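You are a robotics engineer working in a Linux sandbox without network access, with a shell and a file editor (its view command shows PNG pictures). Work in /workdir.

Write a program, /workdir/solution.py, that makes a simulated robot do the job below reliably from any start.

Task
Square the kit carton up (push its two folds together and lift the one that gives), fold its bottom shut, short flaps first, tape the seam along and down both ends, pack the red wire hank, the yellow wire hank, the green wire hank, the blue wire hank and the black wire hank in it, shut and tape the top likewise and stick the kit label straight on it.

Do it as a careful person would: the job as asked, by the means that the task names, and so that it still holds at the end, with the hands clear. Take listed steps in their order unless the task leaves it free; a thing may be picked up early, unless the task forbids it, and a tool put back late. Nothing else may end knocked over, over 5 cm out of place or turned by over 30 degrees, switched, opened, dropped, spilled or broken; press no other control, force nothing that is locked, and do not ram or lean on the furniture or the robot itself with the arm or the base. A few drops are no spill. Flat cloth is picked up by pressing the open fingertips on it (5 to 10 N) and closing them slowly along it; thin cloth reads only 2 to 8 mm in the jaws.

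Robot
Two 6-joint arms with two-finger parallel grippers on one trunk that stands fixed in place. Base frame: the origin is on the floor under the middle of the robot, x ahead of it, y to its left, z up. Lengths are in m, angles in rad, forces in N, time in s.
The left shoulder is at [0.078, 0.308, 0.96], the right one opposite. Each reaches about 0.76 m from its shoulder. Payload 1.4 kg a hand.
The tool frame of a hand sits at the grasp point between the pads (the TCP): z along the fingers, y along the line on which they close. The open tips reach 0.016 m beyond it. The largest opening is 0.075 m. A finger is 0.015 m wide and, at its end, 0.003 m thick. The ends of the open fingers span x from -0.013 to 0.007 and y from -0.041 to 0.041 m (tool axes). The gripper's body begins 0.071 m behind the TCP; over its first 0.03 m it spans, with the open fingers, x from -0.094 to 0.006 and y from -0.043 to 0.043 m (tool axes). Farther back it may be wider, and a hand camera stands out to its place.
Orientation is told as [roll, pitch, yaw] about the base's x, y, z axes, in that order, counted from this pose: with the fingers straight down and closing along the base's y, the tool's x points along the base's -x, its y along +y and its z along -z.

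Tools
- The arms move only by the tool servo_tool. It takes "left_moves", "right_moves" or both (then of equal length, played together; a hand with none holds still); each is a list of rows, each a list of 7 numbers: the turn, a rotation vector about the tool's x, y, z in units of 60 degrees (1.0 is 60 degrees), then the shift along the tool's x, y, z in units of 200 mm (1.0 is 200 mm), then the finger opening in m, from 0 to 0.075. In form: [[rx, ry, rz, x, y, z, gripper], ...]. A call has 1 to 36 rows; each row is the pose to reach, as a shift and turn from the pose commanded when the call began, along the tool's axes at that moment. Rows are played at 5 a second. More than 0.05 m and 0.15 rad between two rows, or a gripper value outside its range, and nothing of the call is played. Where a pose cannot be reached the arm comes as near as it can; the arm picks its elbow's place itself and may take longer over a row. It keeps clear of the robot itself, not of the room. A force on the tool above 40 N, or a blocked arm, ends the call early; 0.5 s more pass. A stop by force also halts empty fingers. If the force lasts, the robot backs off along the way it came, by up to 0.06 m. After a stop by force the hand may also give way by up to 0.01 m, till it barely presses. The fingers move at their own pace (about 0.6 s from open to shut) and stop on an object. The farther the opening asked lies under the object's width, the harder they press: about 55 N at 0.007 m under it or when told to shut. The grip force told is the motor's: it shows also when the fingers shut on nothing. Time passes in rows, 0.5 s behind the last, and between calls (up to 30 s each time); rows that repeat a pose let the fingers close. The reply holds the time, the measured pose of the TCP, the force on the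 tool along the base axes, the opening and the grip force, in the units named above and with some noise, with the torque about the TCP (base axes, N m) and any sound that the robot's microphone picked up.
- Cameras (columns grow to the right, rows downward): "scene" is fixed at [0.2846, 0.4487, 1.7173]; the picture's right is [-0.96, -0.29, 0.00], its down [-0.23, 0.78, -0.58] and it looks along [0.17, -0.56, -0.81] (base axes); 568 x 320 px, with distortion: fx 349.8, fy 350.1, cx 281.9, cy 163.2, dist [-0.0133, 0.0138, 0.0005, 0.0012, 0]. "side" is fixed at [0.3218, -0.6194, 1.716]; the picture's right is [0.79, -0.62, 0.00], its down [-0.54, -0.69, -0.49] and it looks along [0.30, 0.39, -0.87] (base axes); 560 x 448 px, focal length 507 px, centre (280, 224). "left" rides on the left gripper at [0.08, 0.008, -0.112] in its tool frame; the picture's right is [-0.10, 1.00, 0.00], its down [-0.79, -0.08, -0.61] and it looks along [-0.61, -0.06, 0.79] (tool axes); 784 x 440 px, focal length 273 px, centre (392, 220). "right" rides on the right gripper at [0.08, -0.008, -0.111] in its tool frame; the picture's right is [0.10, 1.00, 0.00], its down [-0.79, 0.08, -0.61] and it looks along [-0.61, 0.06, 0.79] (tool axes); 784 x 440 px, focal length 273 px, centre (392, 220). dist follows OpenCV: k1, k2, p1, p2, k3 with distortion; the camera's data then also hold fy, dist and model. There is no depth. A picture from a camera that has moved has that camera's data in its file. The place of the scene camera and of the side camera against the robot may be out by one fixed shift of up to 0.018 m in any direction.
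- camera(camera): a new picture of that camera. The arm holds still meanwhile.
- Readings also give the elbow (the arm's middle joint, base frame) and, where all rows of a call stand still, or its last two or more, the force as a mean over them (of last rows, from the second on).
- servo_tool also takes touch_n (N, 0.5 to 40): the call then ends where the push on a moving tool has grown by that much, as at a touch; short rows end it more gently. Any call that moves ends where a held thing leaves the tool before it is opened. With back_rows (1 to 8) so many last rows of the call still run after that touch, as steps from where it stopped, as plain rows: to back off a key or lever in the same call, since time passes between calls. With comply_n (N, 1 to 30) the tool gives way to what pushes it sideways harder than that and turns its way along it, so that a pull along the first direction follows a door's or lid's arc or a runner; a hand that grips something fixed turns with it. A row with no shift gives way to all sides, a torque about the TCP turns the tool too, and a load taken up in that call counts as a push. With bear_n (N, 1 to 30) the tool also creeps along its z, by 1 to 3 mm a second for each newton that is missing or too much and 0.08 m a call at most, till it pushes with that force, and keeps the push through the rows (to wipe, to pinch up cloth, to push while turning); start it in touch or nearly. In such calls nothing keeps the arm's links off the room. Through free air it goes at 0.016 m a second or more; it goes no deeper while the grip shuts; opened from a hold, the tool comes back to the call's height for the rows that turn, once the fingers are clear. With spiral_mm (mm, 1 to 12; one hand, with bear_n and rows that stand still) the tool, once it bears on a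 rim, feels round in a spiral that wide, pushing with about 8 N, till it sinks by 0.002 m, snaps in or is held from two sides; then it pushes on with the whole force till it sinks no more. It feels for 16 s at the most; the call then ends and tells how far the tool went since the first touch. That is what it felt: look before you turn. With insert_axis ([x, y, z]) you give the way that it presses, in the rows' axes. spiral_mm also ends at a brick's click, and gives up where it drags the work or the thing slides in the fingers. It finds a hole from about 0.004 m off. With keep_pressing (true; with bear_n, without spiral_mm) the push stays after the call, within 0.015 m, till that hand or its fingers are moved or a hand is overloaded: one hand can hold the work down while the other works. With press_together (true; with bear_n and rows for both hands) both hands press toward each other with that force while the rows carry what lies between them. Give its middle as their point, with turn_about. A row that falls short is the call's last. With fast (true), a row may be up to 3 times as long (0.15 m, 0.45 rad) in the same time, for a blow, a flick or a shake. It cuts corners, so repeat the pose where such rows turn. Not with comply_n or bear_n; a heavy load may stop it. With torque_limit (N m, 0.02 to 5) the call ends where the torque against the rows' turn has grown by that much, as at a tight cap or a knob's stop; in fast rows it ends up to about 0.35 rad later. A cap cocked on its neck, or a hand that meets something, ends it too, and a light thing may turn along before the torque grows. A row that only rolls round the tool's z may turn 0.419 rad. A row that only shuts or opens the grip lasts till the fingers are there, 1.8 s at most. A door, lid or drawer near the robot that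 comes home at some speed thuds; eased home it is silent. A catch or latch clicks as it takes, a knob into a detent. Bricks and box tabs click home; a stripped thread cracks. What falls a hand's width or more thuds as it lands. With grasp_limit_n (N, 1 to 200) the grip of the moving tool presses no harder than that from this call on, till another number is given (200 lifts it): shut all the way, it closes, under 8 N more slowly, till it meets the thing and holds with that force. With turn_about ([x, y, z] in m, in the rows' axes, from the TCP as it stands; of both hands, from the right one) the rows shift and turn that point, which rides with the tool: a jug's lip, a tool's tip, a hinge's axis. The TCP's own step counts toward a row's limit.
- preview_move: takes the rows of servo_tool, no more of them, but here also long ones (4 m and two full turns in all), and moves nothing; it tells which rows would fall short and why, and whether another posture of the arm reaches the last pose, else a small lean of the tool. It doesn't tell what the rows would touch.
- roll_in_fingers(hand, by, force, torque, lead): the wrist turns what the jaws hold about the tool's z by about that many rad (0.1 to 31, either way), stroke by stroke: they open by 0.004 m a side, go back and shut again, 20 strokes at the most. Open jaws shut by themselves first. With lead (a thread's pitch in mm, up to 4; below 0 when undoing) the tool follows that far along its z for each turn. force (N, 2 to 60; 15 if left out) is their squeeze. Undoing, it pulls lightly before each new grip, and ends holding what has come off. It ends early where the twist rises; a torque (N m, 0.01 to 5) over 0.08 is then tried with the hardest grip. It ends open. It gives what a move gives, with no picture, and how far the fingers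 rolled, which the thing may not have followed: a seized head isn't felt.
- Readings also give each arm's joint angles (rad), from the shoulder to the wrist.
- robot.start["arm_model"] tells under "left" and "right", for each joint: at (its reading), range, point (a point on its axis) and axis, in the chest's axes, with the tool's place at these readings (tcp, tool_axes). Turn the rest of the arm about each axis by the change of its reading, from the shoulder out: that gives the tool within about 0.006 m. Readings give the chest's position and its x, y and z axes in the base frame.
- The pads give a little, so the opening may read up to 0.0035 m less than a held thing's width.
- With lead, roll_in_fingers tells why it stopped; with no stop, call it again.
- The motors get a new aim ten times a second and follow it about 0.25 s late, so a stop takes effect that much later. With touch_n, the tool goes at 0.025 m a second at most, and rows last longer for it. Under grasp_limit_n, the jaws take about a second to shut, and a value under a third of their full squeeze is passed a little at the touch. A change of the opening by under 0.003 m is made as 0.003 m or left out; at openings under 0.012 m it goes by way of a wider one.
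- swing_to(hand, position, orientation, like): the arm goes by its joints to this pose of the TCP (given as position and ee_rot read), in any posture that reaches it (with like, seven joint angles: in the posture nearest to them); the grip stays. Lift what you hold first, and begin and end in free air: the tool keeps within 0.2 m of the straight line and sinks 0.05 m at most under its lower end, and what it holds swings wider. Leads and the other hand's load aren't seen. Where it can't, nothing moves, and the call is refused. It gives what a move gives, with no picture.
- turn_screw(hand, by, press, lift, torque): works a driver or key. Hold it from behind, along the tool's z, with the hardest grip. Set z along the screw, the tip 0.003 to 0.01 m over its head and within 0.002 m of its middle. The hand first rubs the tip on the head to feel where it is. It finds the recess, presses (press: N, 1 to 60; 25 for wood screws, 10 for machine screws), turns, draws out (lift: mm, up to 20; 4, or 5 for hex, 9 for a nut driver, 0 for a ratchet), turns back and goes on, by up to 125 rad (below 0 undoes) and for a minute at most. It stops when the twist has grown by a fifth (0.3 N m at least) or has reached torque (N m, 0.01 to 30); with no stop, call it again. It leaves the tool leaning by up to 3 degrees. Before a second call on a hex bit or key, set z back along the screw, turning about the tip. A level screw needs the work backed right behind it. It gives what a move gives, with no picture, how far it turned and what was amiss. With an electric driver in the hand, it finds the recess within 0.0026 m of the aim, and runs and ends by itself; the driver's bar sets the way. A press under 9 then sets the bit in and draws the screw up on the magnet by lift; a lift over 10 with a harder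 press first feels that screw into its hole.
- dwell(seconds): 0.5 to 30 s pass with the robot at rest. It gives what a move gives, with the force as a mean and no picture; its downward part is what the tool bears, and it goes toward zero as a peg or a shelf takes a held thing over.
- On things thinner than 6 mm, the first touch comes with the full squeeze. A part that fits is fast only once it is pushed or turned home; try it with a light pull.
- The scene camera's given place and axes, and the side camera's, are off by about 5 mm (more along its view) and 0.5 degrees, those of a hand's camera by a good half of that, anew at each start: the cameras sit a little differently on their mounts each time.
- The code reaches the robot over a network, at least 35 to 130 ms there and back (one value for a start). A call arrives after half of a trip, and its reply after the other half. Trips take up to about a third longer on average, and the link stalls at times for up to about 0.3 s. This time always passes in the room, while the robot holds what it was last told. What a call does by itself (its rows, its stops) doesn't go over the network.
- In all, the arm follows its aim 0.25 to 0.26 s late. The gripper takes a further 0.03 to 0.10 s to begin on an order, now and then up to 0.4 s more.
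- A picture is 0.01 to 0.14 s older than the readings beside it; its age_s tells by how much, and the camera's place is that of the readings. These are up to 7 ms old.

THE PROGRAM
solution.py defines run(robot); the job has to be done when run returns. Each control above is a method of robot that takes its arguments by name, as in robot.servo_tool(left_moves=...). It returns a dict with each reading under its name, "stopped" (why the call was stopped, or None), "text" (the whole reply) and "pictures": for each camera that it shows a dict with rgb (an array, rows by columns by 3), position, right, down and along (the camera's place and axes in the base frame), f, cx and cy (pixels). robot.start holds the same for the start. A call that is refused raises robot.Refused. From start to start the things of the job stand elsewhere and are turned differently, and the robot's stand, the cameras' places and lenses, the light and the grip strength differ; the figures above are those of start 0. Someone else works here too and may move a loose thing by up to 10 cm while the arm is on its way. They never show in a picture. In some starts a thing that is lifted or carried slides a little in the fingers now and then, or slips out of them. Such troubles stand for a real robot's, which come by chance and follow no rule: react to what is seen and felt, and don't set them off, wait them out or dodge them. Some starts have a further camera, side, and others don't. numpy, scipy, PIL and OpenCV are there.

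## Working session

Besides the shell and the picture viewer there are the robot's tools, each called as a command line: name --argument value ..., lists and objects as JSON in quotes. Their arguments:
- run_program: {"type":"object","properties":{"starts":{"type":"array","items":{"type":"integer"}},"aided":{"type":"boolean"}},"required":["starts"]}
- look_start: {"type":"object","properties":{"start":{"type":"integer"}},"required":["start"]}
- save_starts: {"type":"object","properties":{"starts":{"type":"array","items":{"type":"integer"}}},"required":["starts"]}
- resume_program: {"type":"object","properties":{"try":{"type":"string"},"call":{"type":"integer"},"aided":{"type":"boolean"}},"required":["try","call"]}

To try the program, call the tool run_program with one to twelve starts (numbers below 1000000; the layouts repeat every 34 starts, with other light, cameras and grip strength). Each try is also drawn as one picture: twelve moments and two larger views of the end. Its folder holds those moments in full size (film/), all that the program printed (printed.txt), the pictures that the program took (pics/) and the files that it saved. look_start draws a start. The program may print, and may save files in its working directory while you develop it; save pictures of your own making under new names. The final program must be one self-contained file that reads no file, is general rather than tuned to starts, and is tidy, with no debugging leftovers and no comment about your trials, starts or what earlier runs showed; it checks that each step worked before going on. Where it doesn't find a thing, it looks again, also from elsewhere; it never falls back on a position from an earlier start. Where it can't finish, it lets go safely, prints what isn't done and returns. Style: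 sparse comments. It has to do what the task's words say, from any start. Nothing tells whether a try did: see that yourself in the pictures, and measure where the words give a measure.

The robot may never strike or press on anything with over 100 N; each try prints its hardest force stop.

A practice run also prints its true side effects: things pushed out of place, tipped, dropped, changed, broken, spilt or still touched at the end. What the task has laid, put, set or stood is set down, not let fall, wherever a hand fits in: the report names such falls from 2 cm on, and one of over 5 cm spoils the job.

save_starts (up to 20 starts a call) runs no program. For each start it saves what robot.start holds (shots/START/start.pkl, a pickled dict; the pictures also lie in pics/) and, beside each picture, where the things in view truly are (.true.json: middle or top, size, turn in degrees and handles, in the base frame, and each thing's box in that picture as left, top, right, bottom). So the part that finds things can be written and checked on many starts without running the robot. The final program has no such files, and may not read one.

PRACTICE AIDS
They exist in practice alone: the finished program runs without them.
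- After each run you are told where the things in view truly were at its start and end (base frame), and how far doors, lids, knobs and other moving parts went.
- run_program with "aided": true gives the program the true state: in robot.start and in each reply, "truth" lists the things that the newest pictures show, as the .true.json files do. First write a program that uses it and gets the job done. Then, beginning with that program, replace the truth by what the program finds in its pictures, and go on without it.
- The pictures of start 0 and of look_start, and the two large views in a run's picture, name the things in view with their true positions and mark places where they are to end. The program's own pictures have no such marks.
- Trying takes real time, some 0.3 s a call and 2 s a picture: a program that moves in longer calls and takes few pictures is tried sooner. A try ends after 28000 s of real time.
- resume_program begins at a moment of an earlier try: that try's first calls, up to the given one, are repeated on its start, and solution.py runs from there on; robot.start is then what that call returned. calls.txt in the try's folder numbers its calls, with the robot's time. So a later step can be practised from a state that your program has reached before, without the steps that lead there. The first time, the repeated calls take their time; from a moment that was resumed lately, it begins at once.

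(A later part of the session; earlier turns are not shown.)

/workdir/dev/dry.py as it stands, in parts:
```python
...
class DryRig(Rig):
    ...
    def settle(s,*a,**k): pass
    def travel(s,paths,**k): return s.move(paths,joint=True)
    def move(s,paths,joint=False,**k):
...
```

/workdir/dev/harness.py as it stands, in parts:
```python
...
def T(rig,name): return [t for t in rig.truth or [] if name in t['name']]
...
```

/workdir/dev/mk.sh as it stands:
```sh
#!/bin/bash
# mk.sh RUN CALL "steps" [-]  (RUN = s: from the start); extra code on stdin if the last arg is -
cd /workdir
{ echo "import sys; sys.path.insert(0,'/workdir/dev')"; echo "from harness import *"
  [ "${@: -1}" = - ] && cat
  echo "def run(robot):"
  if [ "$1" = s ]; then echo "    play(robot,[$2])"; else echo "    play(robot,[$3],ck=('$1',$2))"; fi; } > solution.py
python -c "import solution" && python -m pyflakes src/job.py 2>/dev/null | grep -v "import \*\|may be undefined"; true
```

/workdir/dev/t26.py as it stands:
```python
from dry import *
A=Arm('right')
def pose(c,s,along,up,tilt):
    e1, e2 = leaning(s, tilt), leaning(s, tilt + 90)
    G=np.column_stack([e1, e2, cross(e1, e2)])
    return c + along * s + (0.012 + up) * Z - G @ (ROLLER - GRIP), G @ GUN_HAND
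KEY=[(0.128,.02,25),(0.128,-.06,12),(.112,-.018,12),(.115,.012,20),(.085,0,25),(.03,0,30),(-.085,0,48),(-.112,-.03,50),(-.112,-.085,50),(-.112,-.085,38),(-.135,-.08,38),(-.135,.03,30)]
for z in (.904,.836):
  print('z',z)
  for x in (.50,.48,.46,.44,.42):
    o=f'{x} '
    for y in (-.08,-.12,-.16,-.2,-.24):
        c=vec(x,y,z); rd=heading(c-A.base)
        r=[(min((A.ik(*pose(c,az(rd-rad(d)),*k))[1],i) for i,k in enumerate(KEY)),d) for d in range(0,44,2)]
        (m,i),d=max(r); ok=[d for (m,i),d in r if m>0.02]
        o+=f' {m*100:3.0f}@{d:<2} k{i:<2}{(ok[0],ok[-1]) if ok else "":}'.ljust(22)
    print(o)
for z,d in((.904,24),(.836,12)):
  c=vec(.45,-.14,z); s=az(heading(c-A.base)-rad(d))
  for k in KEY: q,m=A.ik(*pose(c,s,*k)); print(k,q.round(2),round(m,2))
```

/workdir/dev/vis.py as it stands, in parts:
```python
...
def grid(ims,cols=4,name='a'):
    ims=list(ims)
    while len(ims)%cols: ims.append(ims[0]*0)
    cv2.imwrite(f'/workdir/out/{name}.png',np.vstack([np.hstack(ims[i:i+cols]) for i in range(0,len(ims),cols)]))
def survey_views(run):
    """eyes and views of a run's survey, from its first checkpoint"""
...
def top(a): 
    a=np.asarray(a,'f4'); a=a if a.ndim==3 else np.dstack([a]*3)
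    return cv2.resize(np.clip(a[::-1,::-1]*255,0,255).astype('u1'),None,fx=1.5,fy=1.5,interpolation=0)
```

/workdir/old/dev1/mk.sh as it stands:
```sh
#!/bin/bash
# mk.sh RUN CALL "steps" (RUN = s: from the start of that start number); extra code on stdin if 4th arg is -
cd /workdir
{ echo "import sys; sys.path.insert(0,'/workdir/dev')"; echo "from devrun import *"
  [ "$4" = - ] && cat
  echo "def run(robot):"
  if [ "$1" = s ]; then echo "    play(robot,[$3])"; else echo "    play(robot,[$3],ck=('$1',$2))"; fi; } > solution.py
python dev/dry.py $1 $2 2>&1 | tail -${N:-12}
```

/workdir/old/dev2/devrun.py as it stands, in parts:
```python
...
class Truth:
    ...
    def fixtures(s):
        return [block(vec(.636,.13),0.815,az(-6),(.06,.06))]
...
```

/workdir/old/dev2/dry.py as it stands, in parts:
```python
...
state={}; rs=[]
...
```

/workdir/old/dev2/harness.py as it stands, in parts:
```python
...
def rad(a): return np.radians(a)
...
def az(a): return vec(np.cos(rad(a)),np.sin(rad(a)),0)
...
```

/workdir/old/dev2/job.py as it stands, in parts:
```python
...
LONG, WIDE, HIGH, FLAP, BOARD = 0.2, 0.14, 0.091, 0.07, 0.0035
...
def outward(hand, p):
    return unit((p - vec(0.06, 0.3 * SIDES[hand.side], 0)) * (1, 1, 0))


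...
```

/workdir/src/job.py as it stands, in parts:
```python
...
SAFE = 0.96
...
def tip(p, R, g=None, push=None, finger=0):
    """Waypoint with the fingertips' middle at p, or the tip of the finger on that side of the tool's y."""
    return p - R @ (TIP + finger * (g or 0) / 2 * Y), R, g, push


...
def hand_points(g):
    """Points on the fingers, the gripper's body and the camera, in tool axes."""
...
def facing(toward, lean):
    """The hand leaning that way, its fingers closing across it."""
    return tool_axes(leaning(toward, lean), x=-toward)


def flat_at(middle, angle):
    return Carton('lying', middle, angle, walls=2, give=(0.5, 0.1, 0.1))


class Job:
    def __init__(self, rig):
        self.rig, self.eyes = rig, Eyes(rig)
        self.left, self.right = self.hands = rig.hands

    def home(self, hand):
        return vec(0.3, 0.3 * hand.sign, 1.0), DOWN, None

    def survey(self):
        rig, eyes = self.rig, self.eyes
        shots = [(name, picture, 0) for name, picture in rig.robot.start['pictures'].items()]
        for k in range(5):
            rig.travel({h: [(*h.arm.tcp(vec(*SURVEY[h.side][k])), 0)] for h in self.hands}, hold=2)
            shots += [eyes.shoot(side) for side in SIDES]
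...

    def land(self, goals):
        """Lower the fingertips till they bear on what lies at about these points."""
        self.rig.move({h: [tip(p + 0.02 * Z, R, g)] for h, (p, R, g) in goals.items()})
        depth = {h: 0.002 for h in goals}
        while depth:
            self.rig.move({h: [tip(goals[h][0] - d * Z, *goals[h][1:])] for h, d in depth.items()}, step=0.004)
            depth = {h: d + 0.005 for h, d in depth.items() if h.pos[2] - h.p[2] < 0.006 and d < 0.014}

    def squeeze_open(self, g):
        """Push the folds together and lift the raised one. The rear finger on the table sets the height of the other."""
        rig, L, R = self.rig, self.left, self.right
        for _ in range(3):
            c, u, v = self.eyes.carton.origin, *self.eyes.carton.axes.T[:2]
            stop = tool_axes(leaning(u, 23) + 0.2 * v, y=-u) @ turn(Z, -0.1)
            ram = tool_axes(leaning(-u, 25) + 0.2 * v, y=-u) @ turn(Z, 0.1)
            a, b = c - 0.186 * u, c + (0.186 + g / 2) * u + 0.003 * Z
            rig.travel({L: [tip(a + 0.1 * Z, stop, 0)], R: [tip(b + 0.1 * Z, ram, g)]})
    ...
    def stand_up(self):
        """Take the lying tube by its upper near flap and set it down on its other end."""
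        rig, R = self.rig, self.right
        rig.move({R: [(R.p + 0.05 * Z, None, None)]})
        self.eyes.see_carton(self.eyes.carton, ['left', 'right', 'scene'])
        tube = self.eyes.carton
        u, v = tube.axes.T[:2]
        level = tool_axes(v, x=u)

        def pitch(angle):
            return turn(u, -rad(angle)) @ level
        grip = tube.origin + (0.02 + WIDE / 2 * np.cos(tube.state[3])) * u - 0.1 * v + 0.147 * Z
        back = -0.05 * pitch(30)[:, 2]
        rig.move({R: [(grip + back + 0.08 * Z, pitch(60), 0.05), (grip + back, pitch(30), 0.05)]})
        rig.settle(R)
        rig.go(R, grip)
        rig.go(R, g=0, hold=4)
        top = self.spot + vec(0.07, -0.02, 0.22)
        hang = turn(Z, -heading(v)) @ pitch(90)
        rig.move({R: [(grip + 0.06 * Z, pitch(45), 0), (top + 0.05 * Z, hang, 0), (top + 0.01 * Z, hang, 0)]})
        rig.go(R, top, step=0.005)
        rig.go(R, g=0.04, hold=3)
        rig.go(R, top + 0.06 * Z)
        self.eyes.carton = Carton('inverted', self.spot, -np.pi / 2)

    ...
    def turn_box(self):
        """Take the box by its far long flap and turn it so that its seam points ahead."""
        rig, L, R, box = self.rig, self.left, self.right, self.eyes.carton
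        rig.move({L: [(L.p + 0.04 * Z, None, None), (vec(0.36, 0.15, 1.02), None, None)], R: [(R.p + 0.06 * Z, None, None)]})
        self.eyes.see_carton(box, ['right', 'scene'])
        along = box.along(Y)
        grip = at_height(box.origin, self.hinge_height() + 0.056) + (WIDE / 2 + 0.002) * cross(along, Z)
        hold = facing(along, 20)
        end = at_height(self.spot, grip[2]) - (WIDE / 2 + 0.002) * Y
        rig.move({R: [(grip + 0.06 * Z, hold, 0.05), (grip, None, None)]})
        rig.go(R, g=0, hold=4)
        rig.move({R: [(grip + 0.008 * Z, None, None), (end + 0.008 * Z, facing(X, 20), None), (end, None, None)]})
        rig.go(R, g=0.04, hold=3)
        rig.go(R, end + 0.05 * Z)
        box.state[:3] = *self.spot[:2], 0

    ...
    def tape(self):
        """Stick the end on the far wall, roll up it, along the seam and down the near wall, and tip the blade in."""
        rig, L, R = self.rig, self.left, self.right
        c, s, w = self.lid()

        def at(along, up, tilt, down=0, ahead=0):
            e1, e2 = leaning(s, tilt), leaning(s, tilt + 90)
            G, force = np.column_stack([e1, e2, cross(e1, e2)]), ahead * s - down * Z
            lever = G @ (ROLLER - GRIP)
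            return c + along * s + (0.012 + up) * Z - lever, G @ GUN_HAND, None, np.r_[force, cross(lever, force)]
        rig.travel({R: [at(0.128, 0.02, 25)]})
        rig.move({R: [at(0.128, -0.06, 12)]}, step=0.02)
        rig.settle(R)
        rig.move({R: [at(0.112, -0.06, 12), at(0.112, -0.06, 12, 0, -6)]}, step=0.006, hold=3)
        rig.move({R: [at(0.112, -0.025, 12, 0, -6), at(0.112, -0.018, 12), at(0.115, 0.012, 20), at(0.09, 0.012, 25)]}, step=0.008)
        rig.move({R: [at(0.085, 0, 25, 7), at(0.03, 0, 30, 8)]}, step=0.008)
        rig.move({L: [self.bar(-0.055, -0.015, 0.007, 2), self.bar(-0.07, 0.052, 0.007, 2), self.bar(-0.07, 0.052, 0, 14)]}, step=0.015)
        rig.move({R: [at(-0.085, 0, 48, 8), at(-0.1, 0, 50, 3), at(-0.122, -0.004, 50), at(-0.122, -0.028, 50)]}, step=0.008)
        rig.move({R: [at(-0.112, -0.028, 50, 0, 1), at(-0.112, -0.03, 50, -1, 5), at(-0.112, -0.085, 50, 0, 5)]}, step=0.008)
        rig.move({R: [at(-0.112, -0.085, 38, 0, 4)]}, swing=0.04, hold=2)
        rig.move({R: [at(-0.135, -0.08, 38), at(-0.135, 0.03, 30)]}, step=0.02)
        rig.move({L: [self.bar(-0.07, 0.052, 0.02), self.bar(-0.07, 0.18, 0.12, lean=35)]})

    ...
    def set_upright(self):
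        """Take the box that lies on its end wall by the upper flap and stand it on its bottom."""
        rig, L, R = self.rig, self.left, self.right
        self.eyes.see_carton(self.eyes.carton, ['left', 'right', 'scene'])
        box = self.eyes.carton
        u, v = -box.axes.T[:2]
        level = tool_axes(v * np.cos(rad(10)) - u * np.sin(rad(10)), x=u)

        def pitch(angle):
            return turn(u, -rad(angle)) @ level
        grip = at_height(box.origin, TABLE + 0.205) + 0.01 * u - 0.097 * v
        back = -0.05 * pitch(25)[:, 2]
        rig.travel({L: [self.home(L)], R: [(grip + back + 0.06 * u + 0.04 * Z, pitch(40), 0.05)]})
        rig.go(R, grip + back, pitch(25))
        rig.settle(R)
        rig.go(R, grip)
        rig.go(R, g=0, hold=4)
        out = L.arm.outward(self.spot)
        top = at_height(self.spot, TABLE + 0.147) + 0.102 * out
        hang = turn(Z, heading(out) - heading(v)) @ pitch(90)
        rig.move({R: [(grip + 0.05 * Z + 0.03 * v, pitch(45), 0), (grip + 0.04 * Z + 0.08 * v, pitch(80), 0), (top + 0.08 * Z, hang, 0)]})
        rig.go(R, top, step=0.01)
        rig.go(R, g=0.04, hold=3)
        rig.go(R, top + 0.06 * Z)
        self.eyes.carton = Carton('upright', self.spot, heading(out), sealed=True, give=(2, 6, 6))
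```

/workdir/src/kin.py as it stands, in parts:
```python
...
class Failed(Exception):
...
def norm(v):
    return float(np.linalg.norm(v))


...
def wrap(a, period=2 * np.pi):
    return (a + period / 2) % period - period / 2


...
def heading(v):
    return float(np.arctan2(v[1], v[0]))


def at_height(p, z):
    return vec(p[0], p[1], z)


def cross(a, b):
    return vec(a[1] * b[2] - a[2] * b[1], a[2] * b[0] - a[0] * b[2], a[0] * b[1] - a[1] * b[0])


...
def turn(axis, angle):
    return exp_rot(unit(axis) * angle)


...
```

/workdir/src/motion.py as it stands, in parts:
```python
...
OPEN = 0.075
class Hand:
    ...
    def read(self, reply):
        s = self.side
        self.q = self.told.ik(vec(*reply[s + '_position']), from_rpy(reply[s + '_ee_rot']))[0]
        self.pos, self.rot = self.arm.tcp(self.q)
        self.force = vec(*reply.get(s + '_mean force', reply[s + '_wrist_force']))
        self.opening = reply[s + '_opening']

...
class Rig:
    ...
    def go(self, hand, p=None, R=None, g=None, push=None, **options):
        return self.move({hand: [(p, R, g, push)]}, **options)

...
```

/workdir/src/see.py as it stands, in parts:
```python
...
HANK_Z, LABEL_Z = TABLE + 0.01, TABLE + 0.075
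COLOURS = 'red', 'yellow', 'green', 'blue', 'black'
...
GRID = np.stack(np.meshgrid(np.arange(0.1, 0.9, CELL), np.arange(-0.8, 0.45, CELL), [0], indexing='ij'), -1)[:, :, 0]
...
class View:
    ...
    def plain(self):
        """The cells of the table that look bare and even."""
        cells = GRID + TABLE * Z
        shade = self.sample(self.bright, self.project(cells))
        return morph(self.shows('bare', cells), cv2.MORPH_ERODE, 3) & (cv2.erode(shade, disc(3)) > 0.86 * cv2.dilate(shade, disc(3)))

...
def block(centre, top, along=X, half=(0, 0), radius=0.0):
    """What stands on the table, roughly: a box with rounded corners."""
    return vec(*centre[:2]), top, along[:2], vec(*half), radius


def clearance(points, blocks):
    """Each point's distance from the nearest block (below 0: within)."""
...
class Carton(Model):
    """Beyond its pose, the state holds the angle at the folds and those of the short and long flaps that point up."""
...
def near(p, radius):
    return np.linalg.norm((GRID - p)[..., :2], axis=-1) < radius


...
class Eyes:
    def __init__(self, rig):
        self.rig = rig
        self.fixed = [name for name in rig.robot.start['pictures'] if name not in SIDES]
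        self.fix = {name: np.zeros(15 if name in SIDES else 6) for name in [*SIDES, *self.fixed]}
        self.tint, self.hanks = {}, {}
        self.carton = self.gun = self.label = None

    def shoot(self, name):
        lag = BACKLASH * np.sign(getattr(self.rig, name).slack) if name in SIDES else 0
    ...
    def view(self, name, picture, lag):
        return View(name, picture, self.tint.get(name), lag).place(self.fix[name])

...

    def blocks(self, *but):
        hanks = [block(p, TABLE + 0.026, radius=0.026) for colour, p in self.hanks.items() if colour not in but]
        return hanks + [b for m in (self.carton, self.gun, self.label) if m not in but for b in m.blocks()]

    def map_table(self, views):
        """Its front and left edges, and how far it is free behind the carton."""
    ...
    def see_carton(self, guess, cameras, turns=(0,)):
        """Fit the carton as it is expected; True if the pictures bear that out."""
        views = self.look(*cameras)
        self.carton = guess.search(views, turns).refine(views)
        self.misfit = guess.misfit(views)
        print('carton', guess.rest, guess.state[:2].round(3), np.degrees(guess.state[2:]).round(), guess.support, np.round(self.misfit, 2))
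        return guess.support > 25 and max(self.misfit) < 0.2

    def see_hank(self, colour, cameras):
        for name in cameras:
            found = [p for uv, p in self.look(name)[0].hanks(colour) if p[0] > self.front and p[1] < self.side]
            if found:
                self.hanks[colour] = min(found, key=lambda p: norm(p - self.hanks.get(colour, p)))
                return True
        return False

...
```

```bash
cd /workdir/dev; sed -i 's/^KEY=.*/KEY=[(0.128,.02,28),(0.128,-.06,18),(.112,-.06,18),(.112,-.018,22),(.115,.012,25),(-.085,0,48),(-.112,-.03,50),(-.112,-.085,50),(-.135,-.08,40),(-.135,.03,35)]/; s/(.50,.48,.46,.44,.42)/(.48,.46,.44,.42,.40)/; /^for z,d/,$d' t26.py; python t26.py; ls ../runs | tail -70 | tr '\n' ' '; grep -l "snap" ../runs/*/log.txt | tail
```

```text
z 0.904
0.48    8@28 k8 (26, 28)     12@26 k7 (24, 28)     13@24 k7 (20, 28)     14@22 k7 (18, 28)     16@20 k1 (16, 28)   
0.46   12@26 k7 (22, 28)     13@22 k1 (20, 28)     17@20 k1 (16, 28)     18@20 k7 (14, 28)     19@18 k9 (16, 28)   
0.44   13@22 k1 (20, 28)     18@20 k7 (16, 28)     19@18 k9 (16, 28)     21@20 k7 (18, 28)     18@22 k7 (18, 24)   
0.42   18@20 k7 (16, 28)     19@20 k7 (16, 28)     18@22 k7 (18, 24)     16@22 k9 (20, 24)      7@22 k9 (22, 24)   
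0.4   19@18 k9 (16, 28)     18@22 k7 (18, 24)     10@22 k9 (22, 24)     10@24 k9 (24, 24)     -7@26 k7            
z 0.836
0.48    0@20 k7               6@16 k1 (16, 16)      9@14 k1 (12, 16)     11@12 k1 (10, 16)     16@12 k1 (8, 16)    
0.46    6@16 k7 (16, 16)     11@14 k7 (12, 16)     16@12 k1 (8, 16)      19@12 k7 (8, 16)      15@12 k9 (10, 16)   
0.44   11@14 k7 (12, 16)     18@12 k1 (8, 16)      16@12 k9 (10, 16)     14@14 k7 (12, 16)      8@16 k7 (14, 16)   
0.42   17@12 k1 (8, 16)      14@12 k9 (10, 16)      9@14 k9 (14, 16)      5@16 k9 (16, 18)      5@18 k9 (18, 18)   
0.4   16@12 k9 (10, 16)      8@16 k7 (14, 16)      5@18 k7 (18, 18)      2@20 k9 (20, 20)     -4@24 k6            
008_start20 009_start20 010_start20 011_start20 012_start20 013_start20 014_start20 015_start20 016_start20 017_start20 018_start20 019_start20 020_start20 021_start20 022_start20 023_start20 024_start20 025_start20 026_start20 027_start20 028_start20 029_start20 030_start20 031_start20 032_start20 033_start20 034_start20 035_start20 036_start20 037_start20 038_start20 039_start20 040_start14 040_start20 040_start3 040_start7 041_start20 042_start20 043_start20 044_start20 045_start20 046_start20 047_start20 048_start20 049_start20 050_start20 051_start20 052_start20 053_start20 054_start20 055_start20 056_start20 057_start20 058_start20 059_start20 060_start20 061_start20 062_start20 063_start20 064_start20 065_start20 066_start0 066_start29 066_start31 066_start33 066_start6 067_start0 067_start1 067_start14 067_start5 ../runs/050_start20/log.txt
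../runs/052_start20/log.txt
../runs/054_start20/log.txt
```

```bash
cd /workdir; python - <<'E'
s=open('src/job.py').read()
s=s.replace('''def flat_at(middle, angle):
    return Carton('lying', middle, angle, walls=2, give=(0.5, 0.1, 0.1))
''','''def flat_at(middle, angle):
    return Carton('lying', middle, angle, walls=2, give=(0.5, 0.1, 0.1))


def rim(half, angle=0.0, shift=0 * X):
    """Points round a level rectangle."""
    steps = np.linspace(-1, 1, 15)
    return (np.array([(a * half[0], b * half[1], 0) for a in steps for b in steps if max(abs(a), abs(b)) == 1]) + shift) @ turn(Z, -angle)


def short_of(value, wanted):
    return np.maximum(wanted - value, 0)


def range_from(hand, p):
    return np.linalg.norm((p - hand.arm.base)[..., :2], axis=-1)
''')
s=s.replace('''    def land(self, goals):''','''    def best_place(self, outline, wish, limits):
        """The place near wish where the outline keeps clear of gun, feeder and leaflet, and the limits are least passed."""
        places = GRID[near(wish, 0.16)][::2] + TABLE * Z
        room = clearance(places[:, None] + outline, self.eyes.fixtures()).min(1)
        return places[np.argmin(np.linalg.norm((places - wish)[:, :2], axis=1) + 8 * (short_of(room, 0.02) + limits(places)))]

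    def plan(self):
        """Choose where to open the carton, where to fold and fill it (bench) and where to tape it (spot)."""
        front, R = self.eyes.front, self.right
        outline = np.vstack([rim((0.12, 0.19), 0, -0.02 * Y), rim((0.12, 0.03), 0, 0.22 * Y + 0.06 * Z)])
        self.opening_place = self.best_place(outline, vec(0.45, -0.23, 0), lambda p: short_of(p[:, 0], front + 0.115))
        outline = np.array([0.125 * az(a) for a in np.arange(32) * np.pi / 16])
        self.bench = self.best_place(outline, vec(0.4, -0.13, 0), lambda p: short_of(p[:, 0], front + 0.1))
        outline = np.vstack([rim((0.11, 0.08)), rim((0.04, 0.03), 0, 0.135 * X)])
        self.spot = self.best_place(outline, vec(0.44, -0.14, 0), lambda p: short_of(p[:, 0], front + 0.1) + short_of(range_from(R, p), 0.39))
        print('plan', self.opening_place, self.bench, self.spot)

    def work_area(self):
        flat = self.eyes.carton
        turning = wrap(-np.pi / 2 - flat.state[2])
        swept = [block(flat.origin + k * (self.opening_place - flat.origin), SAFE, az(flat.state[2] + k * turning), (0.175, 0.12))
                 for k in np.linspace(0, 1, 6)]
        return swept + [block(self.opening_place + 0.02 * Y, SAFE, X, (0.125, 0.19)),
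                        block(self.bench, SAFE, radius=0.13), block(self.spot, SAFE, radius=0.12)]

    def hank_grip(self, hand, p, blocks):
        """The hand's pose across a hank at p that keeps clearest of the blocks; None if out of reach."""
        options, points = [], hand_points(OPEN)
        for lean in (0, 12, 24, 36, 44):
            for angle in rad(np.arange(-105, 106, 15)):
                toward = turn(Z, angle) @ hand.arm.outward(p)
                at, R = tip(at_height(p, TABLE + 0.005 + 0.008 * np.sin(rad(lean))) + 0.0001 * lean * toward, facing(toward, lean))[:2]
                if min(hand.arm.ik(at + up * Z, R)[1] for up in (0, 0.08)) > 0.04:
                    room = min(clearance(at + points @ R.T, blocks).min(), 0.025)
                    options.append((room - 0.003 * abs(angle) - 0.0002 * lean, at, R))
        return max(options, key=lambda o: o[0])[1:] if options else None

    def over(self, hand, p, R, g, height):
        """Rise to that height and go on to above p."""
        way = [(at_height(hand.p, height), None, None)] if hand.p[2] < height - 0.01 else []
        self.rig.travel({hand: way + [(at_height(p, height), R, g)]})

    def take_hank(self, hand, colour, height):
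        rig, eyes = self.rig, self.eyes
        for _ in range(6):
            seen = eyes.hanks[colour]
            p, R = self.hank_grip(hand, seen, eyes.blocks(colour))
            self.over(hand, p, R, OPEN, height)
            rig.go(hand, p + 0.07 * Z)
            rig.settle(hand)
            if not eyes.see_hank(colour, [hand.side, *eyes.fixed]):
                raise Failed(f'the {colour} hank is not to be seen')
            print('hank moved', eyes.hanks[colour] - seen)
            if norm(eyes.hanks[colour] - seen) > 0.02:
                continue
            p = p + (eyes.hanks[colour] - seen) * LEVEL
            rig.go(hand, p + 0.03 * Z, step=0.02)
            rig.settle(hand)
            rig.go(hand, p, step=0.012)
            rig.go(hand, g=0, hold=3)
            rig.go(hand, p + 0.04 * Z)
            if 0.03 < hand.opening < 0.066:
                return
            rig.go(hand, p, step=0.02)
            rig.go(hand, g=OPEN, hold=2)
        raise Failed(f'the {colour} hank cannot be gripped')

    def parking_place(self, hand, colour, area):
        eyes, L = self.eyes, self.left
        places = GRID[::2, ::2].reshape(-1, 3) + HANK_Z * Z
        x, y = places.T[:2]
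        lacks = (short_of(clearance(places, area), 0.04) + short_of(x, eyes.front + 0.04) + short_of(eyes.side - 0.04, y)
                 + short_of(0.6, range_from(hand, places)) + short_of(0.6, range_from(L, places)) + short_of(range_from(L, places), 0.25))
        crowding = short_of(clearance(places, eyes.blocks(colour)), 0.065)
        return places[np.argmin(30 * lacks + 10 * crowding + np.linalg.norm(places - eyes.hanks[colour], axis=1) + 2 * short_of(0.45, range_from(L, places)))]

    def clear_hanks(self):
        """Lay the hanks that are in the carton's way, or far off, where the left hand has them near."""
        rig, eyes, L, area = self.rig, self.eyes, self.left, self.work_area()
        for colour in sorted(COLOURS, key=lambda c: -eyes.hanks[c][1]):
            p = eyes.hanks[colour]
            if clearance(p, area) > 0.03 and range_from(L, p) < 0.62:
                continue
            hand = L if range_from(L, p) < max(0.62, range_from(self.right, p)) else self.right
            other = self.hands[hand is L]
            if norm(other.p - self.home(other)[0]) > 0.02:
                self.over(other, *self.home(other), 0.9)
            self.take_hank(hand, colour, 0.87)
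            place = self.parking_place(hand, colour, area)
            p, R = self.hank_grip(hand, place, eyes.blocks(colour))
            self.over(hand, p, R, None, 0.87)
            rig.go(hand, p + 0.03 * Z)
            rig.settle(hand)
            rig.go(hand, p + 0.002 * Z, step=0.012)
            rig.go(hand, g=OPEN, hold=2)
            rig.go(hand, p + 0.07 * Z)
            eyes.hanks[colour] = place
            eyes.see_hank(colour, [hand.side])
            print('parked', colour, place, eyes.hanks[colour])

    def gaze(self, hand, p, distance=0.27):
        """Waypoint from which the hand's camera has p in plain view."""
        R = facing(hand.arm.outward(p), 35)
        return p - distance * R[:, 2], R, 0

    def place_flat(self):
        """Slide the flat carton, under one or two fingertips, to where both hands can squeeze it."""
        rig, eyes, L, R = self.rig, self.eyes, self.left, self.right
        for _ in range(9):
            start, angle = eyes.carton.origin, eyes.carton.state[2]
            turning, off = wrap(-np.pi / 2 - angle), self.opening_place - start
            if abs(turning) < rad(7) and norm(off) < 0.018:
                return
            hands = self.hands if range_from(L, start + 0.085 * Y) < 0.65 else [R]
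            share = min(1, rad(50) / abs(turning)) if len(hands) > 1 else 0
            turning *= share
            end = self.opening_place if share == 1 else self.best_place(
                np.vstack([rim((0.175, 0.12), angle + k * turning) for k in (0.5, 1)]), self.opening_place, lambda p: 0)

            def touch(hand, k):
                p = start + k * (end - start) + 0.008 * Z + 0.09 * (len(hands) - 1) * hand.sign * az(np.pi / 2 + (k - 0.5) * turning)
                return p, facing(hand.arm.outward(p), 40), 0
            rig.travel({h: [(at_height(h.p, max(h.p[2], 0.9)), None, None), tip(touch(h, 0)[0] + 0.1 * Z, *touch(h, 0)[1:])] for h in hands})
            self.land({h: touch(h, 0) for h in hands})
            rig.move({h: [tip(*touch(h, k), -8 * Z) for k in np.linspace(0, 1, 7)] for h in hands}, step=0.012, hold=2)
            rig.move({h: [(h.p + 0.03 * Z, None, None)] for h in hands}, step=0.015)
            rig.travel({h: [self.gaze(h, end + 0.06 * h.sign * Y)] for h in hands})
            eyes.see_carton(flat_at(end, angle + turning), [h.side for h in hands] + eyes.fixed, rad([0, -25, 25]))
        raise Failed('the flat carton cannot be slid into place')

    def land(self, goals):''')
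open('src/job.py','w').write(s)
s=open('src/see.py').read()
s=s.replace('''    def blocks(self, *but):
        hanks = [block(p, TABLE + 0.026, radius=0.026) for colour, p in self.hanks.items() if colour not in but]
        return hanks + [b for m in (self.carton, self.gun, self.label) if m not in but for b in m.blocks()]
''','''    def fixtures(self):
        return self.gun.blocks() + self.label.blocks() + [block(vec(self.back + 0.1, -0.25), TABLE + 0.1, X, (0.1, 0.3))]

    def blocks(self, but=None):
        hanks = [block(p, TABLE + 0.026, radius=0.026) for colour, p in self.hanks.items() if colour != but]
        return hanks + self.carton.blocks() + self.fixtures()
''').replace('''        self.carton = self.gun = self.label = None
''','''        self.carton = self.gun = self.label = None
        self.front, self.side, self.back = 0, 1, 1
''')
open('src/see.py','w').write(s)
E
cat > dev/t27.py <<'E'
from vis import *
import harness
ims=[]
for run in ['066_start0','066_start29','066_start31','066_start33','066_start6','067_start1','067_start14','067_start5']:
    job,shots,views=survey_views(run); E=job.eyes; E.front,E.side,E.back=0,1,1
    E.map_table(views); print(run,round(E.front,3),round(E.side,3),round(E.back,3),end=' '); job.plan()
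    free=sum(v.plain().astype(int) for v in views)
    im=np.dstack([np.clip(free/8,0,1)]*3); area=job.work_area()
    im[clearance(GRID+TABLE*Z,area)<0]*=(1,.7,.7); im[clearance(GRID+TABLE*Z,E.blocks())<0]=(0,0,1)
    im[np.abs(GRID[...,0]-E.front)<.003]=(0,1,0); im[np.abs(GRID[...,1]-E.side)<.003]=(0,1,0)
    ims.append(top(im))
grid(ims)
E
cd dev; python t27.py
```

```text
Traceback (most recent call last):
  File "/workdir/dev/t27.py", line 5, in <module>
    job,shots,views=survey_views(run); E=job.eyes; E.front,E.side,E.back=0,1,1
                    ~~~~~~~~~~~~^^^^^
  File "/workdir/dev/vis.py", line 29, in survey_views
    n=min(int(os.path.basename(f)[2:-4]) for f in glob.glob(d+'/ck*.pkl')); harness.restore(job,(run,n))
ValueError: min() iterable argument is empty
```

View /workdir/out/a.png

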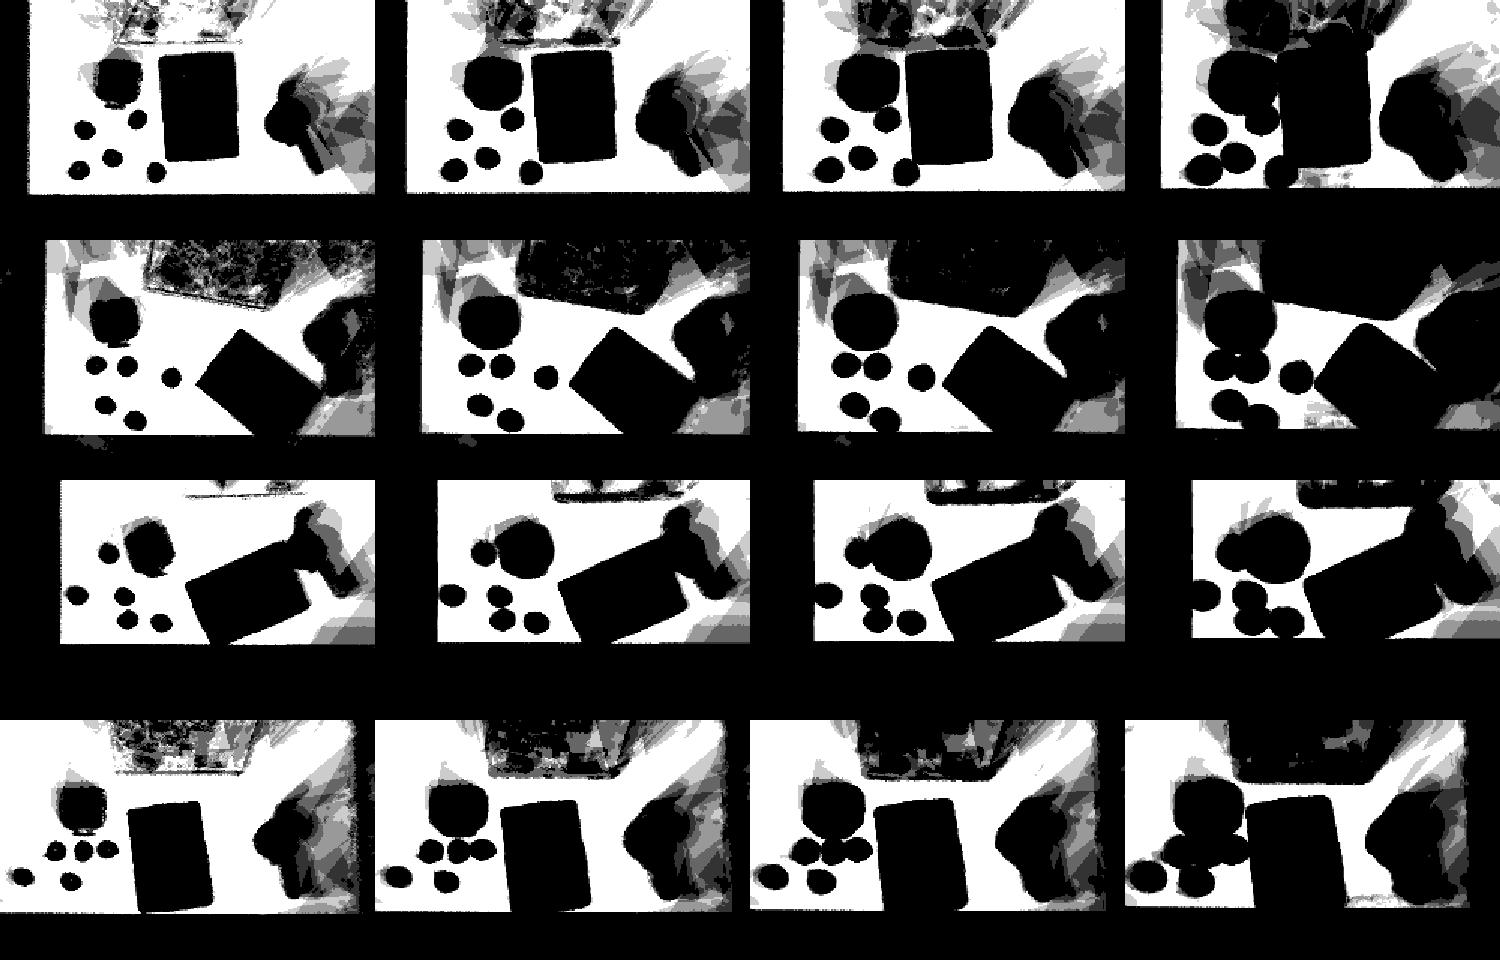

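```bash
cd /workdir/dev; sed -i "s/'066_start0','066_start29','066_start31','066_start33','066_start6',/'067_start0',/" t27.py; python t27.py
```

```text
067_start0 0.347 0.248 0.83 plan [ 0.465 -0.365  0.74 ] [ 0.45  -0.135  0.74 ] [ 0.455 -0.175  0.74 ]
067_start1 0.247 0.463 0.71 plan [ 0.45 -0.17  0.74] [ 0.4  -0.13  0.74] [ 0.44 -0.14  0.74]
067_start14 0.242 0.303 0.685 plan [ 0.435 -0.25   0.74 ] [ 0.4  -0.13  0.74] [ 0.44 -0.14  0.74]
067_start5 0.247 0.353 0.77 plan [ 0.395 -0.205  0.74 ] [ 0.4  -0.13  0.74] [ 0.44 -0.14  0.74]
```

View /workdir/out/a.png

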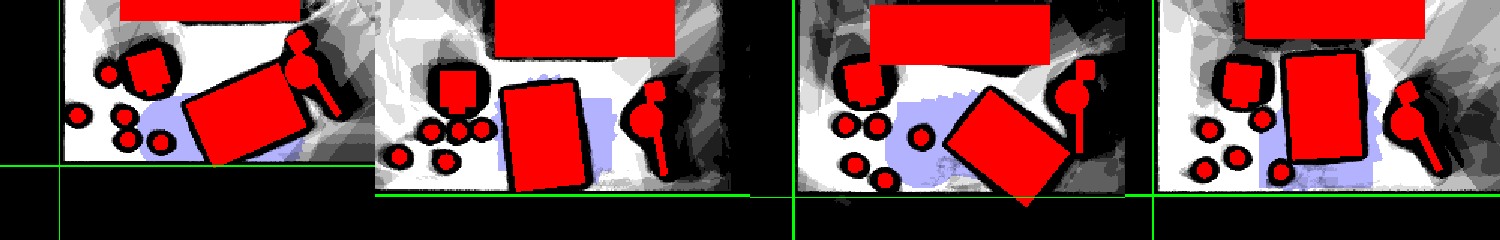

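```bash
cd /workdir; python - <<'E'
s=open('src/job.py').read()
s=s.replace('''        outline = np.vstack([rim((0.12, 0.19), 0, -0.02 * Y), rim((0.12, 0.03), 0, 0.22 * Y + 0.06 * Z)])
        self.opening_place = self.best_place(outline, vec(0.45, -0.23, 0), lambda p: short_of(p[:, 0], front + 0.115))
''','''        outline = np.vstack([rim((0.115, 0.17)), rim((0.03, 0.02), 0, -0.22 * Y), rim((0.115, 0.03), 0, 0.22 * Y + 0.06 * Z)])
        self.opening_place = self.best_place(outline, vec(0.45, -0.23, 0), lambda p: short_of(p[:, 0], front + 0.09) + short_of(p[:, 1], -0.28))
''')
s=s.replace('''    def squeeze_open(self, g):''','''    def square_up(self):
        for g in (0.011, 0.008, 0.014, 0.011, 0.005, 0.016):
            self.place_flat()
            if self.squeeze_open(g):
                return
            self.eyes.see_carton(self.eyes.carton, ['left', 'right', 'scene'])
        raise Failed('the carton does not open')

    def squeeze_open(self, g):''')
s=s.replace("top = self.spot + vec(0.07, -0.02, 0.22)","top = self.bench + vec(0.07, -0.02, 0.22)").replace("Carton('inverted', self.spot, -np.pi / 2)","Carton('inverted', self.bench, -np.pi / 2)")
s=s.replace('''        end = at_height(self.spot, grip[2]) - (WIDE / 2 + 0.002) * Y
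''','''        seam = turn(Z, -rad(14 if box.sealed else 21)) @ R.arm.outward(self.spot)
        end = at_height(self.spot, grip[2]) + (WIDE / 2 + 0.002) * cross(seam, Z)
''').replace("(end + 0.008 * Z, facing(X, 20), None)","(end + 0.008 * Z, facing(seam, 20), None)").replace("box.state[:3] = *self.spot[:2], 0","box.state[:3] = *self.spot[:2], heading(seam)")
s=s.replace('''        out = L.arm.outward(self.spot)
        top = at_height(self.spot, TABLE + 0.147)''','''        out = L.arm.outward(self.bench)
        top = at_height(self.bench, TABLE + 0.147)''').replace("Carton('upright', self.spot, heading(out)","Carton('upright', self.bench, heading(out)")
s=s.replace('''        rig.travel({R: [at(0.128, 0.02, 25)]})
        rig.move({R: [at(0.128, -0.06, 12)]}, step=0.02)
        rig.settle(R)
        rig.move({R: [at(0.112, -0.06, 12), at(0.112, -0.06, 12, 0, -6)]}, step=0.006, hold=3)
        rig.move({R: [at(0.112, -0.025, 12, 0, -6), at(0.112, -0.018, 12), at(0.115, 0.012, 20), at(0.09, 0.012, 25)]}, step=0.008)
''','''        rig.travel({R: [at(0.128, 0.02, 28)]})
        rig.move({R: [at(0.128, -0.06, 17)]}, step=0.02)
        rig.settle(R)
        rig.move({R: [at(0.112, -0.06, 17), at(0.112, -0.06, 17, 0, -6)]}, step=0.006, hold=3)
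        rig.move({R: [at(0.112, -0.025, 20, 0, -6), at(0.112, -0.018, 21), at(0.115, 0.012, 25), at(0.09, 0.012, 25)]}, step=0.008)
''')
open('src/job.py','w').write(s)
E
cd dev; python t27.py; cd ..; dev/mk.sh s "'survey',report,'plan','clear_hanks','square_up','stand_up','fold_short','turn_box','fold_long','take_gun','tape','put_gun_back','tip_over','set_upright'"
```

```text
067_start0 0.347 0.248 0.83 plan [ 0.44  -0.235  0.74 ] [ 0.45  -0.135  0.74 ] [ 0.455 -0.175  0.74 ]
067_start1 0.247 0.463 0.71 plan [ 0.39  -0.205  0.74 ] [ 0.4  -0.13  0.74] [ 0.44 -0.14  0.74]
067_start14 0.242 0.303 0.685 plan [ 0.44  -0.245  0.74 ] [ 0.4  -0.13  0.74] [ 0.44 -0.14  0.74]
067_start5 0.247 0.353 0.77 plan [ 0.4  -0.2   0.74] [ 0.4  -0.13  0.74] [ 0.44 -0.14  0.74]
```

run_program --starts '[3,5,15]' --aided true

```text
start 3: the program ran to its end; ended at 235 s after 148 calls; force stops 0; side effects: kit carton back bottom is still touched; picture: runs/068_start3/film.png
truly, at the start (base frame, m): kit carton middle [0.485, -0.277, 0.742], turned -57.0 degrees; wire hank middle [0.402, -0.073, 0.753], turned -22.0 degrees; kit carton inside top [0.452, -0.298, 0.813], turned -57.0 degrees; wire hank middle [0.43, 0.107, 0.753], turned -36.0 degrees; wire hank middle [0.642, 0.151, 0.753], turned 54.0 degrees; wire hank middle [0.525, 0.229, 0.753], turned 86.0 degrees; wire hank middle [0.505, 0.007, 0.753], turned 0.0 degrees; kit label middle [0.631, -0.012, 0.815], turned -65.0 degrees; kit carton left bottom flap middle [0.404, -0.294, 0.748], turned to 0.0 degrees (shut 90.0, open 0.0); kit carton left wall middle [0.469, -0.252, 0.748], turned to 2.0 degrees (shut 90.0, open 0.0); kit carton front bottom flap middle [0.417, -0.321, 0.742],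 turned to 0.0 degrees (shut 90.0, open 0.0); kit carton left top flap middle [0.533, -0.209, 0.748], turned to 0.0 degrees (shut 90.0, open 0.0); kit carton front top flap middle [0.553, -0.232, 0.742], turned to 0.0 degrees (shut 90.0, open 0.0); kit carton back bottom flap middle [0.494, -0.438, 0.751], turned to 0.0 degrees (shut 90.0, open 0.0); kit carton back wall middle [0.562, -0.394, 0.751], turned to 178.0 degrees (shut 90.0, open 0.0); kit carton back top flap middle [0.63, -0.349, 0.751], turned to 0.0 degrees (shut 90.0, open 0.0)
truly, at the end (base frame, m): kit carton middle [0.492, -0.108, 0.998], turned 172.0 degrees; wire hank middle [0.395, 0.026, 0.753], turned -70.0 degrees; kit carton inside top [0.479, -0.188, 1.004], turned 172.0 degrees; wire hank middle [0.43, 0.107, 0.753], turned -36.0 degrees; wire hank middle [0.642, 0.151, 0.753], turned 54.0 degrees; wire hank middle [0.525, 0.229, 0.753], turned 86.0 degrees; wire hank middle [0.5, 0.038, 0.753], turned 1.0 degrees; kit label middle [0.631, -0.012, 0.815], turned -65.0 degrees; kit carton back bottom flap middle [0.446, -0.27, 1.006], turned to -7.2 degrees (shut 90.0, open 0.0); kit carton back wall middle [0.467, -0.235, 0.936], turned to 98.4 degrees (shut 90.0, open 0.0); kit carton right bottom flap middle [0.361, -0.187, 1.013], turned to -0.0 degrees (shut 90.0, open 0.0); kit carton left bottom flap middle [0.558, -0.215, 1.058], turned to 0.0 degrees (shut 90.0, open 0.0); kit carton front bottom flap middle [0.471, -0.139, 1.07], turned to 0.1 degrees (shut 90.0, open 0.0); kit carton front top flap middle [0.513, -0.077, 0.926], turned to 1.4 degrees (shut 90.0, open 0.0); kit carton right wall middle [0.381, -0.157, 0.945], turned to 81.6 degrees (shut 90.0, open 0.0);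 kit carton left wall middle [0.578, -0.185, 0.989], turned to 81.6 degrees (shut 90.0, open 0.0)
truly, parts that move: kit carton left bottom flap turns from 90 (shut) to 0 (open) degrees: 0 at the start, 0 to 0 on the way, 0 at the end; kit carton left wall turns from 90 (shut) to 0 (open) degrees: 2 at the start, 2 to 100.2 on the way, 81.6 at the end; kit carton front bottom flap turns from 90 (shut) to 0 (open) degrees: 0 at the start, 0 to 0.1 on the way, 0.1 at the end; kit carton left top flap turns from 90 (shut) to 0 (open) degrees: 0 at the start, 0 to 0 on the way, 0 at the end; kit carton front top flap turns from 90 (shut) to 0 (open) degrees: 0 at the start, 0 to 1.4 on the way, 1.4 at the end; kit carton back bottom flap turns from 90 (shut) to 0 (open) degrees: 0 at the start, -19.2 to 0.5 on the way, -7.2 at the end; kit carton back wall turns from 90 (shut) to 0 (open) degrees: 178 at the start, 45 to 178 on the way, 98.4 at the end; kit carton back top flap turns from 90 (shut) to 0 (open) degrees: 0 at the start, -1.9 to 0 on the way, -1.4 at the end
FAILED Failed('the left hand cannot reach [ 0.595 -0.095  1.033] [-0.49  1.12  0.25  1.08  0.6  -0.09]')

start 5: the program ran to its end; ended at 45 s after 24 calls; force stops 0; side effects: none; picture: runs/068_start5/film.png
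truly, at the start (base frame, m): kit carton middle [0.473, -0.216, 0.742], turned 4.0 degrees; wire hank middle [0.325, -0.068, 0.753], turned 101.0 degrees; kit carton inside top [0.476, -0.256, 0.813], turned 4.0 degrees; wire hank middle [0.473, 0.167, 0.753], turned -79.0 degrees; wire hank middle [0.382, 0.076, 0.753], turned -159.0 degrees; wire hank middle [0.496, -0.003, 0.753], turned -133.0 degrees; wire hank middle [0.333, 0.187, 0.753], turned 129.0 degrees; kit label middle [0.587, 0.063, 0.815], turned -98.0 degrees; kit carton left wall middle [0.443, -0.218, 0.748], turned to 2.0 degrees (shut 90.0, open 0.0); kit carton left top flap middle [0.438, -0.141, 0.748], turned to 0.0 degrees (shut 90.0, open 0.0); kit carton left bottom flap middle [0.448, -0.296, 0.748], turned to 0.0 degrees (shut 90.0, open 0.0); kit carton front top flap middle [0.468, -0.135, 0.742], turned to 0.0 degrees (shut 90.0, open 0.0); kit carton front bottom flap middle [0.478, -0.298, 0.742], turned to 0.0 degrees (shut 90.0, open 0.0); tote middle [0.468, 0.647, 0.782], turned -90.0 degrees; kit carton back wall middle [0.613, -0.208, 0.751], turned to 178.0 degrees (shut 90.0, open 0.0); kit carton back top flap middle [0.608, -0.126, 0.751], turned to 0.0 degrees (shut 90.0, open 0.0)
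truly, at the end (base frame, m): kit carton middle [0.473, -0.216, 0.742], turned 4.0 degrees; wire hank middle [0.325, -0.068, 0.753], turned 101.0 degrees; kit carton inside top [0.476, -0.256, 0.813], turned 4.0 degrees; wire hank middle [0.473, 0.167, 0.753], turned -79.0 degrees; wire hank middle [0.382, 0.076, 0.753], turned -159.0 degrees; wire hank middle [0.496, -0.003, 0.753], turned -133.0 degrees; wire hank middle [0.333, 0.187, 0.753], turned 129.0 degrees; kit label middle [0.587, 0.063, 0.815], turned -98.0 degrees; kit carton front top flap middle [0.468, -0.135, 0.742], turned to 0.0 degrees (shut 90.0, open 0.0); kit carton left top flap middle [0.438, -0.141, 0.748], turned to 0.0 degrees (shut 90.0, open 0.0); label feeder middle [0.624, 0.057, 0.777], turned -98.0 degrees; kit carton back top flap middle [0.608, -0.126, 0.751], turned to 0.0 degrees (shut 90.0, open 0.0); kit carton left wall middle [0.443, -0.218, 0.748], turned to 2.0 degrees (shut 90.0, open 0.0); kit carton back wall middle [0.613, -0.208, 0.751], turned to 178.0 degrees (shut 90.0, open 0.0); kit carton left bottom flap middle [0.448, -0.296, 0.748], turned to 0.0 degrees (shut 90.0, open 0.0); kit carton front bottom flap middle [0.478, -0.298, 0.742], turned to 0.0 degrees (shut 90.0, open 0.0)
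truly, parts that move: kit carton left wall turns from 90 (shut) to 0 (open) degrees: 2 at the start, 2 to 2 on the way, 2 at the end; kit carton left top flap turns from 90 (shut) to 0 (open) degrees: 0 at the start, 0 to 0 on the way, 0 at the end; kit carton left bottom flap turns from 90 (shut) to 0 (open) degrees: 0 at the start, 0 to 0 on the way, 0 at the end; kit carton front top flap turns from 90 (shut) to 0 (open) degrees: 0 at the start, 0 to 0 on the way, 0 at the end; kit carton front bottom flap turns from 90 (shut) to 0 (open) degrees: 0 at the start, 0 to 0 on the way, 0 at the end; kit carton back wall turns from 90 (shut) to 0 (open) degrees: 178 at the start, 178 to 178 on the way, 178 at the end; kit carton back top flap turns from 90 (shut) to 0 (open) degrees: 0 at the start, 0 to 0 on the way, 0 at the end; kit carton right top flap turns from 90 (shut) to 0 (open) degrees: -0 at the start, -0 to -0 on the way, -0 at the end
FAILED Failed('the blue hank is not to be seen')

start 15: the program ran to its end; ended at 45 s after 25 calls; force stops 0; side effects: none; picture: runs/068_start15/film.png
truly, at the start (base frame, m): kit carton middle [0.398, -0.177, 0.742], turned -90.0 degrees; wire hank middle [0.257, -0.043, 0.753], turned -42.0 degrees; kit carton inside top [0.358, -0.177, 0.813], turned -90.0 degrees; wire hank middle [0.288, 0.06, 0.753], turned -4.0 degrees; wire hank middle [0.39, 0.21, 0.753], turned -103.0 degrees; wire hank middle [0.47, -0.038, 0.753], turned -103.0 degrees; wire hank middle [0.404, 0.08, 0.753], turned 93.0 degrees; kit label middle [0.511, 0.073, 0.815], turned -90.0 degrees; kit carton front bottom flap middle [0.317, -0.177, 0.742], turned to 0.0 degrees (shut 90.0, open 0.0); kit carton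 left bottom flap middle [0.321, -0.147, 0.748], turned to 0.0 degrees (shut 90.0, open 0.0); kit carton left wall middle [0.398, -0.147, 0.748], turned to 2.0 degrees (shut 90.0, open 0.0); kit carton back bottom flap middle [0.317, -0.317, 0.751], turned to 0.0 degrees (shut 90.0, open 0.0); kit carton back wall middle [0.398, -0.317, 0.751], turned to 178.0 degrees (shut 90.0, open 0.0); kit carton right bottom flap middle [0.321, -0.347, 0.744], turned to -0.0 degrees (shut 90.0, open 0.0); kit carton right wall middle [0.398, -0.347, 0.744], turned to 2.0 degrees (shut 90.0, open 0.0); kit carton left top flap middle [0.475, -0.147, 0.748], turned to 0.0 degrees (shut 90.0, open 0.0)
truly, at the end (base frame, m): kit carton middle [0.398, -0.177, 0.742], turned -90.0 degrees; wire hank middle [0.257, -0.043, 0.753], turned -42.0 degrees; kit carton inside top [0.358, -0.177, 0.813], turned -90.0 degrees; wire hank middle [0.288, 0.06, 0.753], turned -4.0 degrees; wire hank middle [0.39, 0.21, 0.753], turned -103.0 degrees; wire hank middle [0.47, -0.038, 0.753], turned -103.0 degrees; wire hank middle [0.404, 0.08, 0.753], turned 93.0 degrees; kit label middle [0.511, 0.073, 0.815], turned -90.0 degrees; kit carton left top flap middle [0.475, -0.147, 0.748], turned to 0.0 degrees (shut 90.0, open 0.0); label feeder middle [0.549, 0.073, 0.777], turned -90.0 degrees; kit carton left wall middle [0.398, -0.147, 0.748], turned to 2.0 degrees (shut 90.0, open 0.0); kit carton front top flap middle [0.479, -0.177, 0.742], turned to 0.0 degrees (shut 90.0, open 0.0); kit carton left bottom flap middle [0.321, -0.147, 0.748], turned to 0.0 degrees (shut 90.0, open 0.0); kit carton front bottom flap middle [0.317, -0.177, 0.742], turned to 0.0 degrees (shut 90.0, open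 0.0); kit carton back bottom flap middle [0.317, -0.317, 0.751], turned to 0.0 degrees (shut 90.0, open 0.0); kit carton right bottom flap middle [0.321, -0.347, 0.744], turned to -0.0 degrees (shut 90.0, open 0.0)
truly, parts that move: kit carton front bottom flap turns from 90 (shut) to 0 (open) degrees: 0 at the start, 0 to 0 on the way, 0 at the end; kit carton left bottom flap turns from 90 (shut) to 0 (open) degrees: 0 at the start, 0 to 0 on the way, 0 at the end; kit carton left wall turns from 90 (shut) to 0 (open) degrees: 2 at the start, 2 to 2 on the way, 2 at the end; kit carton back bottom flap turns from 90 (shut) to 0 (open) degrees: 0 at the start, 0 to 0 on the way, 0 at the end; kit carton back wall turns from 90 (shut) to 0 (open) degrees: 178 at the start, 178 to 178 on the way, 178 at the end; kit carton right bottom flap turns from 90 (shut) to 0 (open) degrees: -0 at the start, -0 to -0 on the way, -0 at the end; kit carton right wall turns from 90 (shut) to 0 (open) degrees: 2 at the start, 2 to 2 on the way, 2 at the end; kit carton left top flap turns from 90 (shut) to 0 (open) degrees: 0 at the start, 0 to 0 on the way, 0 at the end
FAILED Failed('the blue hank is not to be seen')
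```

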